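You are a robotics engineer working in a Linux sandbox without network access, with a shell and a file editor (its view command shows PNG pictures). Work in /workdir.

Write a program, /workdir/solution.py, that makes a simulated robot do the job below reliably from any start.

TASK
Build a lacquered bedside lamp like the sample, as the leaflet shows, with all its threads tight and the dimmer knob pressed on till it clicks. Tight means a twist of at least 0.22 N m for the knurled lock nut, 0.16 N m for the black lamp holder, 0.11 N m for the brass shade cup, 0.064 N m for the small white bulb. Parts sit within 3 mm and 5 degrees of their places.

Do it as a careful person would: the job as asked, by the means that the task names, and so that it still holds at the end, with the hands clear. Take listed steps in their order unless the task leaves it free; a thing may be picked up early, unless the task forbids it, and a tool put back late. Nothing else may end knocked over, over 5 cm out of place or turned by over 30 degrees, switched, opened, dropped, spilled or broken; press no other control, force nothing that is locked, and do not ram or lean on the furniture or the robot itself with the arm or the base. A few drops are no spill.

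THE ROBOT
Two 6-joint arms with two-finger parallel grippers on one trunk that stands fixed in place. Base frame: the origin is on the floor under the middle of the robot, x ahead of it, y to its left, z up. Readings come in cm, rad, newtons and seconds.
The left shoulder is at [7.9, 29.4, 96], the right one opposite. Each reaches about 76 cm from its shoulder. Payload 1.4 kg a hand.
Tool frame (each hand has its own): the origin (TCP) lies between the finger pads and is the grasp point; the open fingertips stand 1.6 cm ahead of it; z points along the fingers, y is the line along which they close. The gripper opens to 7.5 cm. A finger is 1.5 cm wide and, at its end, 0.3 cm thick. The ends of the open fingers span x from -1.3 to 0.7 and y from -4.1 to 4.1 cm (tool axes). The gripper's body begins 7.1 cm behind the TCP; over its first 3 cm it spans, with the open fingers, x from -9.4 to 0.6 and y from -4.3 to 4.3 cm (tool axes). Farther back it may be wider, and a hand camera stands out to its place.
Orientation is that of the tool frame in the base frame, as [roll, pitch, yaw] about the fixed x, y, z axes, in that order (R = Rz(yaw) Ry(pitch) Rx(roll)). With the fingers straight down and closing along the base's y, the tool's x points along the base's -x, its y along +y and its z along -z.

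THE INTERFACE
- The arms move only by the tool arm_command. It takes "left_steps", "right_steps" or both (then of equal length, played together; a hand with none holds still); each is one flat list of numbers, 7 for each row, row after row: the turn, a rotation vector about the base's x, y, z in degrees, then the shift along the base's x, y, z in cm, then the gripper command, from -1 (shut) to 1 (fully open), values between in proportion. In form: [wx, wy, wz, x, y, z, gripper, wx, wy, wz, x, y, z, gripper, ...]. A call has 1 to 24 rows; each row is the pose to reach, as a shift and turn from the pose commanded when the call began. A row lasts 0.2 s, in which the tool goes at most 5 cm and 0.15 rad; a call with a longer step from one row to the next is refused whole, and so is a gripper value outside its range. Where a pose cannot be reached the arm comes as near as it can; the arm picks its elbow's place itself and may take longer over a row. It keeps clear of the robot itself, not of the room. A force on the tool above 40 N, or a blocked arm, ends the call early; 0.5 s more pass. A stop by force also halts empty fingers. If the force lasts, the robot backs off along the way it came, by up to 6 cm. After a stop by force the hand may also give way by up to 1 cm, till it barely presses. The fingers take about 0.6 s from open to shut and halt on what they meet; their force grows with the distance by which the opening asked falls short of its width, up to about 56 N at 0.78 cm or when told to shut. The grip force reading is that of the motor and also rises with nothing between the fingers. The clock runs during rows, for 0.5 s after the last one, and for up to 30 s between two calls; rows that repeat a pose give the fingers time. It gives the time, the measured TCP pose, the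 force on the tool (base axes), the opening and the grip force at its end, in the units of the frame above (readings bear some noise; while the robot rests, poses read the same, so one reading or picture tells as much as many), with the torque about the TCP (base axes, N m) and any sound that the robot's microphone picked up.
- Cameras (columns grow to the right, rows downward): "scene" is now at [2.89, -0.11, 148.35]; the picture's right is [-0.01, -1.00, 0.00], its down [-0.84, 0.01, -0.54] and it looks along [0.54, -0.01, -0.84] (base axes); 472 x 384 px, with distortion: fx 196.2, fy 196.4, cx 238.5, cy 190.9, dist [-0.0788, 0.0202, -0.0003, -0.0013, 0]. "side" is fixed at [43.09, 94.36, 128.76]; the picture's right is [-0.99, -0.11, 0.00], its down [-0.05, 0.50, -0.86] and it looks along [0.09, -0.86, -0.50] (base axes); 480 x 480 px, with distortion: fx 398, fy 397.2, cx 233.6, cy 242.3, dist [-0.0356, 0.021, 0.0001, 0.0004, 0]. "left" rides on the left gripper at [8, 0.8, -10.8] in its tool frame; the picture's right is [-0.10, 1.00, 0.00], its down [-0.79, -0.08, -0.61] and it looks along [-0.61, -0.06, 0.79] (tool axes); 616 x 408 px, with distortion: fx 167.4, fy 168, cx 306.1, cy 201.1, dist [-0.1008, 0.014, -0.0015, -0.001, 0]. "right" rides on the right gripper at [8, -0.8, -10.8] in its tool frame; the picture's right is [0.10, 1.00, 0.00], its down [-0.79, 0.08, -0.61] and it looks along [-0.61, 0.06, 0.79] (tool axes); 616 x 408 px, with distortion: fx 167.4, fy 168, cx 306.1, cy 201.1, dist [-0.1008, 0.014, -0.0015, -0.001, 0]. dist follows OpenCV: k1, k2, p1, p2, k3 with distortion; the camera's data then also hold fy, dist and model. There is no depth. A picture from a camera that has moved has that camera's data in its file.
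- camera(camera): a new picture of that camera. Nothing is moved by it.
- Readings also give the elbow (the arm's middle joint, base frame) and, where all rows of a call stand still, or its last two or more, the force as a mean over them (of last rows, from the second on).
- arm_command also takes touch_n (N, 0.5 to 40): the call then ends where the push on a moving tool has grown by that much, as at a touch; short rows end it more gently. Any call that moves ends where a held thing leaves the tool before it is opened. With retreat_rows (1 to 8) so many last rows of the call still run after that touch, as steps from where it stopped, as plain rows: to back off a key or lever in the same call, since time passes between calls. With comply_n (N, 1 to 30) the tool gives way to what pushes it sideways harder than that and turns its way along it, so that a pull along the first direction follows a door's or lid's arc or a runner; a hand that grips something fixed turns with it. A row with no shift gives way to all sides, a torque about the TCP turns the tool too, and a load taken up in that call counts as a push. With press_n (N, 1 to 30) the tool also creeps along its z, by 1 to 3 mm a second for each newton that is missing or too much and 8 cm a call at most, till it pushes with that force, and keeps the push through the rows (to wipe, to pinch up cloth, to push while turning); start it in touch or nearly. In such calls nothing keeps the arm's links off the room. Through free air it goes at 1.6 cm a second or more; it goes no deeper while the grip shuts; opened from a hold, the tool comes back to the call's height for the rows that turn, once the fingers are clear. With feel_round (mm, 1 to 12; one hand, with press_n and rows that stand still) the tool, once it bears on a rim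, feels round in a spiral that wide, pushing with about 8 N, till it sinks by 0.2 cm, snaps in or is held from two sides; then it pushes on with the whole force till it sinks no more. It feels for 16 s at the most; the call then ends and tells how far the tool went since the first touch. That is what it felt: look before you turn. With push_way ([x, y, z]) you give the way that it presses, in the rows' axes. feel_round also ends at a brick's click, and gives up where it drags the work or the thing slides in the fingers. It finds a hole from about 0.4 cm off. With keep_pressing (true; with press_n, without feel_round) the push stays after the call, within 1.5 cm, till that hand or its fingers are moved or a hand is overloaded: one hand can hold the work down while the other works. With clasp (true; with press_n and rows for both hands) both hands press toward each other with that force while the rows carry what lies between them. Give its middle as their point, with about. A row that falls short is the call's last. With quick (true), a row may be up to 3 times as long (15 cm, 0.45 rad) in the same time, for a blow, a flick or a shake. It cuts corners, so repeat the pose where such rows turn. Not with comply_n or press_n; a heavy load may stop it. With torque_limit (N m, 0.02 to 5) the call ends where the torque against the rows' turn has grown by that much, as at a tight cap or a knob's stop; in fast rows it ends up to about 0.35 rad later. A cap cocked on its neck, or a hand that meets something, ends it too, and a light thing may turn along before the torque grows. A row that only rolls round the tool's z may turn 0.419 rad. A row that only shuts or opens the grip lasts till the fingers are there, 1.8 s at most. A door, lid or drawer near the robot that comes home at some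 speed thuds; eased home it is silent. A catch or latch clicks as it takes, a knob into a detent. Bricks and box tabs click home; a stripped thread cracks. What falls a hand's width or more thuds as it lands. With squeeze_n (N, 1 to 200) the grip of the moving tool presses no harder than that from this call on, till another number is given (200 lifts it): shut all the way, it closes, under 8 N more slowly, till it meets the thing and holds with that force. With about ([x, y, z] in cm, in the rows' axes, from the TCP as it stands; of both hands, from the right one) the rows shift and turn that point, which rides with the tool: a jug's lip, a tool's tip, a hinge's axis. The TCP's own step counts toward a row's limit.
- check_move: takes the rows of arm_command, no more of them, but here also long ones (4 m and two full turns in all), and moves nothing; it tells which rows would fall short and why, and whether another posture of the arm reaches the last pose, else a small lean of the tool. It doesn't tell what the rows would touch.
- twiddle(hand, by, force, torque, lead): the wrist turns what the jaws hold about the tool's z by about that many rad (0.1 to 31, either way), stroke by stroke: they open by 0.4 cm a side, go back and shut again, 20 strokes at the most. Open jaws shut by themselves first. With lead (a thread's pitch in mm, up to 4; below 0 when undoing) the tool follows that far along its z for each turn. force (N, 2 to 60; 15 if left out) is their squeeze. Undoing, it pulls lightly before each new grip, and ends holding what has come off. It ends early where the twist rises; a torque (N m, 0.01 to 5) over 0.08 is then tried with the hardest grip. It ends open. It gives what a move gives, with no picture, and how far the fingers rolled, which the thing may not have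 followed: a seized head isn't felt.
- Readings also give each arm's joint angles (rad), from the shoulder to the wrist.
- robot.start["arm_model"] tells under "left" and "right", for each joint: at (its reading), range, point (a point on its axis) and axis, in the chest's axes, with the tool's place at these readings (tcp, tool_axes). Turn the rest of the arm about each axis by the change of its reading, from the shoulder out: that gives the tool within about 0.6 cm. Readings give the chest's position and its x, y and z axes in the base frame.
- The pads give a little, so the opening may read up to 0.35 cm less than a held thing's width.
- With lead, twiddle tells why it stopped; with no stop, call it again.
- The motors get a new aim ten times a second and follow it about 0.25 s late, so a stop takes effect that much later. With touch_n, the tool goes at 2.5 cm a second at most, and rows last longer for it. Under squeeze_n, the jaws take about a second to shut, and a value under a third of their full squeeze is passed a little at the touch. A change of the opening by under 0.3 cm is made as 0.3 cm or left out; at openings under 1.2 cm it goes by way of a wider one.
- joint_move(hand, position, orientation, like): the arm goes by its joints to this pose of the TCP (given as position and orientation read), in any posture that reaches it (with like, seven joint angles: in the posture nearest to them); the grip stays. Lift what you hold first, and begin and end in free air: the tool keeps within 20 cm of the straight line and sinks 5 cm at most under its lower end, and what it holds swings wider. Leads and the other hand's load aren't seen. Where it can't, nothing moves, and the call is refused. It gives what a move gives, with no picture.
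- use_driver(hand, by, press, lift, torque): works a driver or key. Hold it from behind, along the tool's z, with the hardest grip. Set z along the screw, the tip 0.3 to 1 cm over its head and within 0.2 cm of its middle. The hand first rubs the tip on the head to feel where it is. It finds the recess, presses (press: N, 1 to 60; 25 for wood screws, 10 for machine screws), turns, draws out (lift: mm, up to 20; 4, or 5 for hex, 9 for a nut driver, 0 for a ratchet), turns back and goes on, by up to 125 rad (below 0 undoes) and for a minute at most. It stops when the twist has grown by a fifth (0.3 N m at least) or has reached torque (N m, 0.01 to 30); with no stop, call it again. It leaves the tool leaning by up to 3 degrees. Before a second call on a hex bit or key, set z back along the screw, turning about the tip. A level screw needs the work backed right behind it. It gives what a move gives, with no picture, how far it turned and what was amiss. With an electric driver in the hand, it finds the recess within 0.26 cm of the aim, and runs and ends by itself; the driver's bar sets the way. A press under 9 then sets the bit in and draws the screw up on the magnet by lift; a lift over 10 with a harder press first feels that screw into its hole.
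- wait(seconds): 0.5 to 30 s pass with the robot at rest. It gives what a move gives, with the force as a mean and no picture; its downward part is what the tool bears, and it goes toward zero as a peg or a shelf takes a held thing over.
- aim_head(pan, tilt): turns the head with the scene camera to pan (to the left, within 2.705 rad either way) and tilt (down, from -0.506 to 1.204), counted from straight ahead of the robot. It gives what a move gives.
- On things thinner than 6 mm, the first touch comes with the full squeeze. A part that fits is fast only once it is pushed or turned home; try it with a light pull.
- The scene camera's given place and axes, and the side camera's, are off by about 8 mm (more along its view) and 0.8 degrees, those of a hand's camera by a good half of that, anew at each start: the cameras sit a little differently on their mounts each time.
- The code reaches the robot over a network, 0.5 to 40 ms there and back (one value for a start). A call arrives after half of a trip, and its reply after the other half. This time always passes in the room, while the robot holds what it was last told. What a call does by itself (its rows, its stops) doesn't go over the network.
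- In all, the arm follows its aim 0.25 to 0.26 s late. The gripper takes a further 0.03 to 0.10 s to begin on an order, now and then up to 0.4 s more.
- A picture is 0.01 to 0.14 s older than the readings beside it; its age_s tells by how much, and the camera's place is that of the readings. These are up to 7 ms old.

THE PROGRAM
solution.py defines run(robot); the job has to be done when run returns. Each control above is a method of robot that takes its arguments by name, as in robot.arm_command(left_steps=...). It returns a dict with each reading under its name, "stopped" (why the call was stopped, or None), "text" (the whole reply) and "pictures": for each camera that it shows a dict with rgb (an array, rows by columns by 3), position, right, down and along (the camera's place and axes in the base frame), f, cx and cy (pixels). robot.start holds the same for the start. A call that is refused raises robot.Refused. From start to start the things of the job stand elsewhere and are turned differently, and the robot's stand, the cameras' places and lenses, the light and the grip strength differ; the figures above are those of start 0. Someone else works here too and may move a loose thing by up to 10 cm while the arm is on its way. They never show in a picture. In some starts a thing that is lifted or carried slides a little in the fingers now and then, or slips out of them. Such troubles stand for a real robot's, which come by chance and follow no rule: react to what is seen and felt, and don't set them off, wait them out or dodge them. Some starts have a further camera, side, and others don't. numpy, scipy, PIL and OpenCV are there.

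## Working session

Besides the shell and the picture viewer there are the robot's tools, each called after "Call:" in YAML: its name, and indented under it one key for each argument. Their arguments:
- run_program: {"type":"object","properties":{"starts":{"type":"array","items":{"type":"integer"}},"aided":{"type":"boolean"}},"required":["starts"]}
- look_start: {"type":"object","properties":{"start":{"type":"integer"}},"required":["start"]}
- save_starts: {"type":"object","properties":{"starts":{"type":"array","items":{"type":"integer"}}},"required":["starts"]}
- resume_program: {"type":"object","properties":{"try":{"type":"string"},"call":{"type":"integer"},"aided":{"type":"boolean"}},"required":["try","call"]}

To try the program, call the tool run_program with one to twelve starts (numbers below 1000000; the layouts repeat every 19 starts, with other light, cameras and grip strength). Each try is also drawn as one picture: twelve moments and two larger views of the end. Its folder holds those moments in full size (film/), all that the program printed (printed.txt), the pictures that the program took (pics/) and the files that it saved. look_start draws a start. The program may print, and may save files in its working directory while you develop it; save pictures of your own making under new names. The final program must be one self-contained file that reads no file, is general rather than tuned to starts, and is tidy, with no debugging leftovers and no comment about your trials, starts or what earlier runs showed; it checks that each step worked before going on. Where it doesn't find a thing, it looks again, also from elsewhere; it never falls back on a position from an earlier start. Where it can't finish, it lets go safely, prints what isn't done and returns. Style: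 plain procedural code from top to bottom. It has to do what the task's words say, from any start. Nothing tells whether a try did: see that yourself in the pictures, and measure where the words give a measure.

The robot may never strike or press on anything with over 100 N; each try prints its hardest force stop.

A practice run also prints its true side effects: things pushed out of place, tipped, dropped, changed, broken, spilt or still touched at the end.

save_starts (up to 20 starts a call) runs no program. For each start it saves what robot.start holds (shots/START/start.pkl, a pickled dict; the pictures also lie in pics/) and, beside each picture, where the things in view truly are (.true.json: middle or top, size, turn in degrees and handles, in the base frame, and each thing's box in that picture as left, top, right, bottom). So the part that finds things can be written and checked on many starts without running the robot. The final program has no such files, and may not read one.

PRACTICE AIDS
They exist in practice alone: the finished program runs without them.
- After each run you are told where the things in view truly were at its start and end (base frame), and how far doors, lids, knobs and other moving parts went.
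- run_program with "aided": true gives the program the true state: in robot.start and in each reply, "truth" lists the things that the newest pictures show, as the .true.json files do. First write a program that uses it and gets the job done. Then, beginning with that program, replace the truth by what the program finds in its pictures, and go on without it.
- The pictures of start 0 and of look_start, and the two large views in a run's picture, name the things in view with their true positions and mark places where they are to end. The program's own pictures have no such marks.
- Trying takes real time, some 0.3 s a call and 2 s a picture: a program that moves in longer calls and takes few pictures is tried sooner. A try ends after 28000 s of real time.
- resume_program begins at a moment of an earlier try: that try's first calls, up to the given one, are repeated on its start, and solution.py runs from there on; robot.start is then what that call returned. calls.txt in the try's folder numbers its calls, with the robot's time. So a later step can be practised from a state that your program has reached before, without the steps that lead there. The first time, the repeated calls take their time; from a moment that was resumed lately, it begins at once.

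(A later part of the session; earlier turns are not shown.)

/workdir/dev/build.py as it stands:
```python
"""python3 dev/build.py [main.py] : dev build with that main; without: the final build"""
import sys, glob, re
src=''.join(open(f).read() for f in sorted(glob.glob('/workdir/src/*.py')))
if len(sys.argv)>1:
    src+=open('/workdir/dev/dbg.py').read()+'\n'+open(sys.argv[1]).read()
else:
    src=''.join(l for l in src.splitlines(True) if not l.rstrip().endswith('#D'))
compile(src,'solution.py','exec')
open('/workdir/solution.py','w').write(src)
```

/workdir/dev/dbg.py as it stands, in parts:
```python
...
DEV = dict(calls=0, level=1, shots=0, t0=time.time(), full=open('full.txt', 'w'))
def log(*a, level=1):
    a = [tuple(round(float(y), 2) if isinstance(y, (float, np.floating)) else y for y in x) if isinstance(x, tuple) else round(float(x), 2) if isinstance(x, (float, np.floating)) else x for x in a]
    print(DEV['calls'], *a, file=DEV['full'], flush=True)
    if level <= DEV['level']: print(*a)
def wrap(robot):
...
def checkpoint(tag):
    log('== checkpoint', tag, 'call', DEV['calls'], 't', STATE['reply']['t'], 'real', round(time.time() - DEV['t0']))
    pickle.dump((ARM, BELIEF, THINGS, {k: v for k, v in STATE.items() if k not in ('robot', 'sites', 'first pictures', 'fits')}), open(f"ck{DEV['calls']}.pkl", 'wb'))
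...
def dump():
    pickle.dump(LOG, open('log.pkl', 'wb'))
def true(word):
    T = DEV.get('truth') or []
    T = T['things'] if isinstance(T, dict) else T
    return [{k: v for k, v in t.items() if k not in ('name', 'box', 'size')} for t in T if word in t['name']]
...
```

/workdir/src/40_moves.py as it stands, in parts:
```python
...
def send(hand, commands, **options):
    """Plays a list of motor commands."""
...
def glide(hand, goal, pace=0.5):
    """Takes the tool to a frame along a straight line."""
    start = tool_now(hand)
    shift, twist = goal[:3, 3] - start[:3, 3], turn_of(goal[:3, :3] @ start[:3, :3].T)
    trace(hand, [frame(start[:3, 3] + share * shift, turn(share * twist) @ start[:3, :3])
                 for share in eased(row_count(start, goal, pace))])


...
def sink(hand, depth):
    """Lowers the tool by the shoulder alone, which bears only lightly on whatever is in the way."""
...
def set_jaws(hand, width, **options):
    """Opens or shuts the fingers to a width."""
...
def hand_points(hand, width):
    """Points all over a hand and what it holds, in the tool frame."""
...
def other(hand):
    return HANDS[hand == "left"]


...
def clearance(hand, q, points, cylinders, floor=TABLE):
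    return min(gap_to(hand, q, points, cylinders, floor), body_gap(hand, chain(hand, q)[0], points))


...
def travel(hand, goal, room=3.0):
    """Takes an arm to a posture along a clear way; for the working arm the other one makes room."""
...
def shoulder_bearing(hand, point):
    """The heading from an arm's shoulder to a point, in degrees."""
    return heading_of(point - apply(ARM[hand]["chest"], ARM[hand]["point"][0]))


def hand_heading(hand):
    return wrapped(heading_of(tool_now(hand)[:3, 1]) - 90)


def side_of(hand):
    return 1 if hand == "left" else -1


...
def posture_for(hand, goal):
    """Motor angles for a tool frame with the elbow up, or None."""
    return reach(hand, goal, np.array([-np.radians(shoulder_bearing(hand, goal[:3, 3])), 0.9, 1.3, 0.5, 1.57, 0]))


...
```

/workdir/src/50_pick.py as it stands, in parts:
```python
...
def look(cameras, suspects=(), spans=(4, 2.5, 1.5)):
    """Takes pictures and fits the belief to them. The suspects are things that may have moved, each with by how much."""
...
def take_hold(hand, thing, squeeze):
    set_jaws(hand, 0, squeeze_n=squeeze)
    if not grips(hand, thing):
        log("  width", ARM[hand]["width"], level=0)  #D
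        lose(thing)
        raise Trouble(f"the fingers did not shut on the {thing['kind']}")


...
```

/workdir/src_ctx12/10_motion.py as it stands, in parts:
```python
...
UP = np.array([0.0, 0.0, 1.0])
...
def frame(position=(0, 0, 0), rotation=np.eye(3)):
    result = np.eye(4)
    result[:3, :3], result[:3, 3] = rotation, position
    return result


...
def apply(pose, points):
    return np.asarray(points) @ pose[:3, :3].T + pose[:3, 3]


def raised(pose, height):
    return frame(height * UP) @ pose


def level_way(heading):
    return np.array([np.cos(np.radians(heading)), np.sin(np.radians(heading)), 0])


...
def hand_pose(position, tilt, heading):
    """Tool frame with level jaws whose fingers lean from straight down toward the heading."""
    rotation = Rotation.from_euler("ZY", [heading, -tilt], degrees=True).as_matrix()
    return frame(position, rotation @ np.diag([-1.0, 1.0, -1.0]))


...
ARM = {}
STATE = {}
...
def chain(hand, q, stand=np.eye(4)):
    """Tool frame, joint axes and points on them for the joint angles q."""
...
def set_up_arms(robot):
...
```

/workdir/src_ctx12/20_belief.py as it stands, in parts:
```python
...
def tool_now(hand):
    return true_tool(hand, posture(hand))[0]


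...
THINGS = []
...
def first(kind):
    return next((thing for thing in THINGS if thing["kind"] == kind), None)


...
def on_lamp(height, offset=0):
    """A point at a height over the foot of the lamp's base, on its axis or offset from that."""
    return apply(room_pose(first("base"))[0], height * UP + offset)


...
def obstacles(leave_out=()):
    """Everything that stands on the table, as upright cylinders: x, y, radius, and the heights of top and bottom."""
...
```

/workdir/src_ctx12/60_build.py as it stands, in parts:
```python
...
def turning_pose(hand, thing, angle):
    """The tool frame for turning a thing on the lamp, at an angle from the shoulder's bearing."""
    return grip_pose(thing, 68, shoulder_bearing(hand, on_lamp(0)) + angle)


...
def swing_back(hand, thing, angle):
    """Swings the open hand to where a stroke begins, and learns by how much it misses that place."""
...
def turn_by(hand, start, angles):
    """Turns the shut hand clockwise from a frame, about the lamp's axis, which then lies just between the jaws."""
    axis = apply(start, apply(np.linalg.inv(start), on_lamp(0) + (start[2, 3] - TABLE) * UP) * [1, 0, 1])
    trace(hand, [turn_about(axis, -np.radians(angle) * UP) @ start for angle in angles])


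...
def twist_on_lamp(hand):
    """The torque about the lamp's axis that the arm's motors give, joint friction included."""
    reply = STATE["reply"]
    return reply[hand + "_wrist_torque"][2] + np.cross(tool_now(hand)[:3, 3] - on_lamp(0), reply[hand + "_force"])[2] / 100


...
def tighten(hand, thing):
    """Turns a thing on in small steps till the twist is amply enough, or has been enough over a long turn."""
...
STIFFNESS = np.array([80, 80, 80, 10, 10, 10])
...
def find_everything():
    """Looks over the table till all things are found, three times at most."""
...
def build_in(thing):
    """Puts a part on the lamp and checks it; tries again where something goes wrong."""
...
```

```bash
cd /workdir; (OMP_NUM_THREADS=1 timeout 560 python3 dev/t_plan.py 0 1 2 3 4 5 6 7 8 9 > /tmp/pa.txt 2>&1 &  OMP_NUM_THREADS=1 timeout 560 python3 dev/t_plan.py 10 11 12 13 14 15 16 17 18 > /tmp/pb.txt 2>&1; wait); cat /tmp/pa.txt /tmp/pb.txt
```

```text
0 [55.  5.] cone:l50/0 disc:l42/0 gree:l42/0 spac:l42/0 vase:l42/0 spac:l42/0 red :l42/0 disc:l42/0 blue:l42/0 neck:l46/0 nut:l42/0l !gap2.4,11.8,13.6,el1.31 hold:r50/0l !gap2.4,11.8,14.3,el1.29 cup:r52/0l !gap2.5,11.8,15.7,el1.25 bulb:r-14/-17l !gap2.5,11.8,19.2,el1.14 shad:r54/0 crow:r52/0 knob:l50/-3 c1.3 2 1
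1 [55. -0.] cone:l50/0 disc:l42/0 gree:l42/0 spac:l42/0 vase:l56/-12(4.9) spac:l42/0 red :l42/0 disc:l42/0 blue:l42/0 neck:[SHIFT neck r14/0 [ 35. -19.]->[36.  -3.  74.1] z1.00]l42/0 nut:l44/0 hold:r46/0 cup:r50/0 bulb:[SHIFT bulb r6/-23 [ 52. -37.]->[ 39.1 -12.3  75.4] z-0.00]r-14/60 shad:r52/0 crow:l48/0 knob:r50/0 c0.9 15 11
2 [50. -0.] cone:l50/0 disc:l42/-36 gree:l42/0 spac:l42/0 vase:l42/0 spac:l42/0 red :l42/0 disc:l42/0 blue:l42/0 neck:r42/0 nut:r42/0 hold:r42/0 cup:r42/0 bulb:[SHIFT bulb r2/19 [ 36. -25.]->[ 45.6 -15.7  75.4] z0.00]r2/-60(3.2) shad:r52/0 crow:r48/12 knob:r50/0 c0.9 4 3
3 [49. -0.] cone:r50/3 disc:l42/0 gree:l42/0 spac:l42/-24 vase:l42/0 spac:l42/0 red :l42/0 disc:l42/0 blue:l42/36 neck:r30/12 nut:r42/60 hold:r42/0 cup:r42/-24 bulb:r-14/-120(4.1) shad:r52/0 crow:l48/0 knob:l50/-12 c1.0 3 1
4 [54.  0.] cone:l50/12 disc:r42/0 gree:l42/0 spac:l42/0 vase:l42/0 spac:l42/0 red :l42/0 disc:l42/0 blue:l42/0 neck:l52/-12 nut:r42/0 hold:r44/-30n cup:r48/0 bulb:r-14/-88 shad:r52/0 crow:r48/0 knob:r50/0 c0.9 5 1
5 [53. -4.] cone:l50/0 disc:l42/0 gree:l42/0 spac:l42/0 vase:l42/36 spac:l42/0 red :l42/0 disc:l42/0 blue:l42/0 neck:r42/36 nut:r46/0(3.5)r !gap2.5,14.6,8.0,el1.41 hold:l46/0r !gap2.6,14.6,8.7,el1.40 cup:r42/12r !gap2.6,13.7,10.1,el1.36 bulb:r-14/-112(2.9)r !gap2.6,13.7,13.5,el1.25 shad:r52/0 crow:r48/0 knob:r50/-12 c0.9 6 3
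6 [44.  5.] cone:r50/12 disc:r42/0 gree:l42/0 spac:l42/36 vase:l42/0 spac:l42/0 red :l38/0 disc:l42/-84 blue:l42/0 neck:l42/-12 nut:r42/0 hold:l42/-12 cup:r42/0 bulb:r-6/104(4.3) shad:r52/48 crow:r48/12 knob:l50/0 c1.1 3 1
7 [49.  5.] cone:r50/0 disc:l42/0 gree:l42/0 spac:l42/36 vase:l42/0 spac:l42/-12 red :l42/0 disc:l42/-48 blue:l42/0 neck:l42/0 nut:r42/0l !gap2.8,11.9,8.5,el1.65 hold:r42/0l !gap2.8,11.9,9.0,el1.63 cup:l42/0l !gap2.9,11.9,10.3,el1.60 bulb:[SHIFT bulb r2/-16 [ 39. -20.]->[ 44.  -35.8  75.4] z0.00]r-14/-60l !gap2.9,11.9,13.8,el1.50 shad:r52/24 crow:l48/0 knob:r50/-24(2.8) c0.9 4 2
8 [44.  5.] cone:l50/0 disc:l42/0 gree:l42/0 spac:l42/48 vase:l42/0 spac:l42/24 red :l42/0 disc:l42/-24 blue:l42/0 neck:l42/0 nut:r42/36 hold:r42/0 cup:r42/36 bulb:[SHIFT bulb r-10/-6 [ 28. -21.]->[ 41.6 -18.3  75.4] z0.00]r-14/60 shad:r52/0 crow:l48/0 knob:r50/0(2.5) c0.9 5 3
9 [49.  5.] cone:l50/0 disc:l42/-36 gree:l42/-24 spac:l42/0 vase:l42/-7 spac:l42/0 red :l42/0 disc:l42/0 blue:l42/0 neck:r42/-60 nut:l42/0l !gap2.7,12.0,12.4,el1.67 hold:r42/12l !gap2.7,12.0,14.3,el1.65 cup:r44/12l !gap2.7,12.0,15.7,el1.62 bulb:[SHIFT bulb r54/48 [65. -8.]->[ 46.  -38.8  75.4] z0.00]r-14/-90l !gap2.8,12.0,15.8,el1.52 shad:r52/0 crow:r48/0 knob:l50/0 c1.2 7 5
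10 [49.  0.] cone:r46/0 disc:l42/0 gree:l42/24 spac:l42/-48 vase:l42/0 spac:l38/-12 red :l42/0 disc:l42/48 blue:l42/0 neck:r42/0 nut:r42/0 hold:r42/0 cup:r42/0 bulb:[SHIFT bulb r18/0 [ 41. -26.]->[ 47.1 -45.2  75.4] z0.00]r-14/90 shad:r52/0 crow:r48/0 knob:l50/0 c1.0 4 1
11 [49.  5.] cone:r50/0 disc:l42/0 gree:l42/0 spac:l42/0 vase:l42/0 spac:l42/-36 red :l42/0 disc:l42/0 blue:l42/0 neck:r42/0 nut:l42/0l !gap2.7,11.9,12.9,el1.67 hold:r42/0l !gap2.7,11.9,13.6,el1.65 cup:l42/0l !gap2.7,11.9,15.0,el1.62 bulb:r-6/-17l !gap2.8,11.9,15.8,el1.52 shad:r52/0 crow:r48/-12 knob:l50/0 c1.2 2 0
12 [49. -0.] cone:l50/-12 disc:l42/0 gree:l42/48 spac:l42/0 vase:l42/24 spac:l42/-12 red :l42/0 disc:l42/0 blue:l42/-48 neck:r34/-9 nut:r42/0 hold:l42/0 cup:l42/0 bulb:[SHIFT bulb r2/-37 [ 49. -17.]->[ 41.6 -18.3  75.4] z0.00][SHIFT bulb r6/60 [ 42. -15.]->[ 39.  -16.3  75.4] z0.00]r-14/0 shad:r52/0 crow:r48/0 knob:r50/0 c0.9 4 1
13 [55.  1.] cone:l50/0 disc:l42/0 gree:l42/0 spac:l42/0 vase:l42/0 spac:l42/0 red :l42/0 disc:l42/0 blue:l42/0 neck:r42/0 nut:r46/72 hold:r46/0 cup:r50/0 bulb:r-14/-6 shad:r52/0 crow:l48/0 knob:l50/0 c1.1 3 2
14 [43.  5.] cone:l50/-36 disc:l38/0 gree:l42/-24 spac:l42/24 vase:r52/0(3.8) spac:l42/0 red :l42/36 disc:l42/0 blue:l42/0 neck:r42/48 nut:r42/24 hold:r42/0 cup:r42/0 bulb:r-14/-87 shad:r52/0 crow:r48/0 knob:l50/-24 c1.1 6 3
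15 [55. 10.] cone:l46/-12 disc:l42/0 gree:l42/0 spac:l42/0 vase:l42/0 spac:l42/0 red :l42/0 disc:l42/0 blue:l42/0 neck:l42/0 nut:l50/0l !gap1.1,14.7,11.7,el1.45 hold:l42/0l !gap1.1,14.7,12.4,el1.43r !gap5.2,14.7,12.7,el0.58 cup:[SHIFT cup r18/0 [ 39. -34.]->[39.  -9.  74.1] z1.00]l42/0l !gap1.2,13.4,13.8,el1.40r !gap5.3,13.9,14.1,el0.46 bulb:[SHIFT bulb r22/-15 [49. -1.]->[ 36.2 -10.8  75.4] z-0.00]r-14/0l !gap1.2,13.4,17.3,el1.29r UNREACH shad:l56/-24 crow:l48/-24 knob:[SHIFT knob r58/0 [70.  3.]->[39.  -9.  74.1] z1.00]l50/0 c1.5 19 12
16 [49.  0.] cone:l50/36 disc:l42/0 gree:l42/0 spac:l42/0 vase:l42/0 spac:l42/0 red :l42/-36 disc:l42/0 blue:l42/0 neck:r42/48 nut:r42/0 hold:r42/0 cup:r42/0 bulb:r-14/81n(2.9) shad:r52/0 crow:r48/0 knob:r50/0 c0.8 3 2
17 [50. -9.] cone:l50/0 disc:l42/0 gree:r42/0 spac:r42/0 vase:l42/0 spac:l42/-24 red :l42/0 disc:l42/0 blue:l42/0 neck:l42/0 nut:r42/48r !gap1.9,14.6,7.9,el1.66 hold:r42/0r !gap1.9,14.5,8.6,el1.64 cup:r42/0r !gap1.9,13.3,10.0,el1.61 bulb:r-10/-26r !gap1.9,13.3,13.5,el1.51 shad:r52/24 crow:r48/0 knob:r50/-48 c0.9 3 2
18 [50.  5.] cone:l50/-12 disc:l42/12 gree:l42/-36 spac:l42/0 vase:l42/12 spac:l42/-12 red :l42/0 disc:l42/47 blue:r42/0 neck:l42/0 nut:r42/0l !gap2.7,12.0,13.5,el1.64 hold:r42/0l !gap2.7,12.0,14.1,el1.62 cup:l42/-2l !gap2.7,12.0,14.1,el1.59 bulb:[SHIFT bulb r10/24 [ 56. -30.]->[ 39.5 -44.2  75.4] z0.00]r-14/60l !gap2.7,12.0,14.1,el1.49 shad:r52/0 crow:r48/12 knob:r50/0 c0.9 3 2
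```

```bash
cd /workdir; cat > dev/m9.py <<'E'
def nutstate():
    STATE['robot'].camera(camera='scene')
    g=lambda w:[(t['centre'][2],t['yaw']) for t in true(w)]
    return dict(nut=g('nut'),neck=g('neck'),cone=g('cone'),heard=STATE['heard'][-60:])
def slow_turn(hand, thing, begin, total, step, squeeze=50, stop=9):
    swing_back(hand, thing, begin)
    take_hold(hand, thing, squeeze)
    start, angle, readings = tool_now(hand), 0, []
    while abs(angle) < abs(total):
        turn_by(hand, start, [angle + step / 2, angle + step]); angle += step
        readings.append(twist_on_lamp(hand))
        if len(readings) > 1 and min(readings[-2:]) > stop: break
    thing['turned'] += angle
    log('  SLOW', begin, angle, np.array(readings), nutstate(), level=0)
    return readings
def hold_base(hand):
    for angle in (75, 60, 90, 45, 105):
        heading = -angle * side_of(hand)
        tip = on_lamp(2.4) - 5.6 * level_way(heading)
        tool = hand_pose(tip, 47, heading) @ frame([-0.7, 0, -1.6])
        q = posture_for(hand, raised(tool, 2.5))
        if q is not None and clearance(hand, posture_for(hand, tool), hand_points(hand, 1), obstacles([first('base')['name']]), 0) > 0.3: break
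    set_jaws(hand, 1.5)
    travel(hand, posture_for(hand, raised(tool, 2.5) @ frame([0, 0, -3])))
    look([hand])
    glide(hand, raised(tool, 1.0)); sink(hand, 1.0); sink(hand, 0.6)
    start = ARM[hand]['motor']
    tool, axes, points = chain(hand, start)
    per = np.cross(axes, apply(tool, [0.5, 0, 1.3]) - points) @ (0.12 * level_way(heading) - UP) / 100 / STIFFNESS
    send(hand, [start + f * per for f in (3, 6, 9, 12, 15, 15, 15)])
    log('  HOLD', hand, angle, STATE['reply'][hand + '_force'], apply(tool_now(hand), [0.7, 0, 1.6]) - on_lamp(2.4), level=0)
def run(robot):
    global follow_lamp
    robot = wrap(robot); DEV['save'] = False; DEV['level'] = 0; DEV['probe'] = True
    set_up_arms(robot)
    try:
        find_everything()
        for thing in THINGS[:11]:
            build_in(thing); checkpoint(thing['name'])
        nut, hand = first('nut'), STATE['busy']
        nut['turned'] -= 360
        long = nut['turned'] > 2196
        log('CLASS', 'long' if long else 'short', nut['turned'], nutstate(), level=0)
        glide(hand, turning_pose(hand, nut, hand_heading(hand) - shoulder_bearing(hand, on_lamp(0))))
        if int(robot.start['left_position'][0] * 100) % 2 or not long:
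            for again in range(2):
                for _ in range(2): slow_turn(hand, nut, -36, -72, -6)
                tighten(hand, nut)
                log('AGAIN', nut['turned'], nutstate(), level=0)
        set_jaws(hand, 5)
        hold_base(other(hand))
        follow_lamp = lambda hand: None
        for _ in range(4):
            if max(slow_turn(hand, nut, 36, 72, 4, 56, 0.85)) > 0.85 or 'crack' in STATE['heard']: break
        for _ in range(3): slow_turn(hand, nut, -36, -72, -4, 56)
    except Trouble as t: print(t)
    finally:
        log('end', STATE['reply']['t'], 'real', round(time.time() - DEV['t0']), level=0); dump()
E
python3 dev/build.py dev/m9.py
```

```text
(no output)
```

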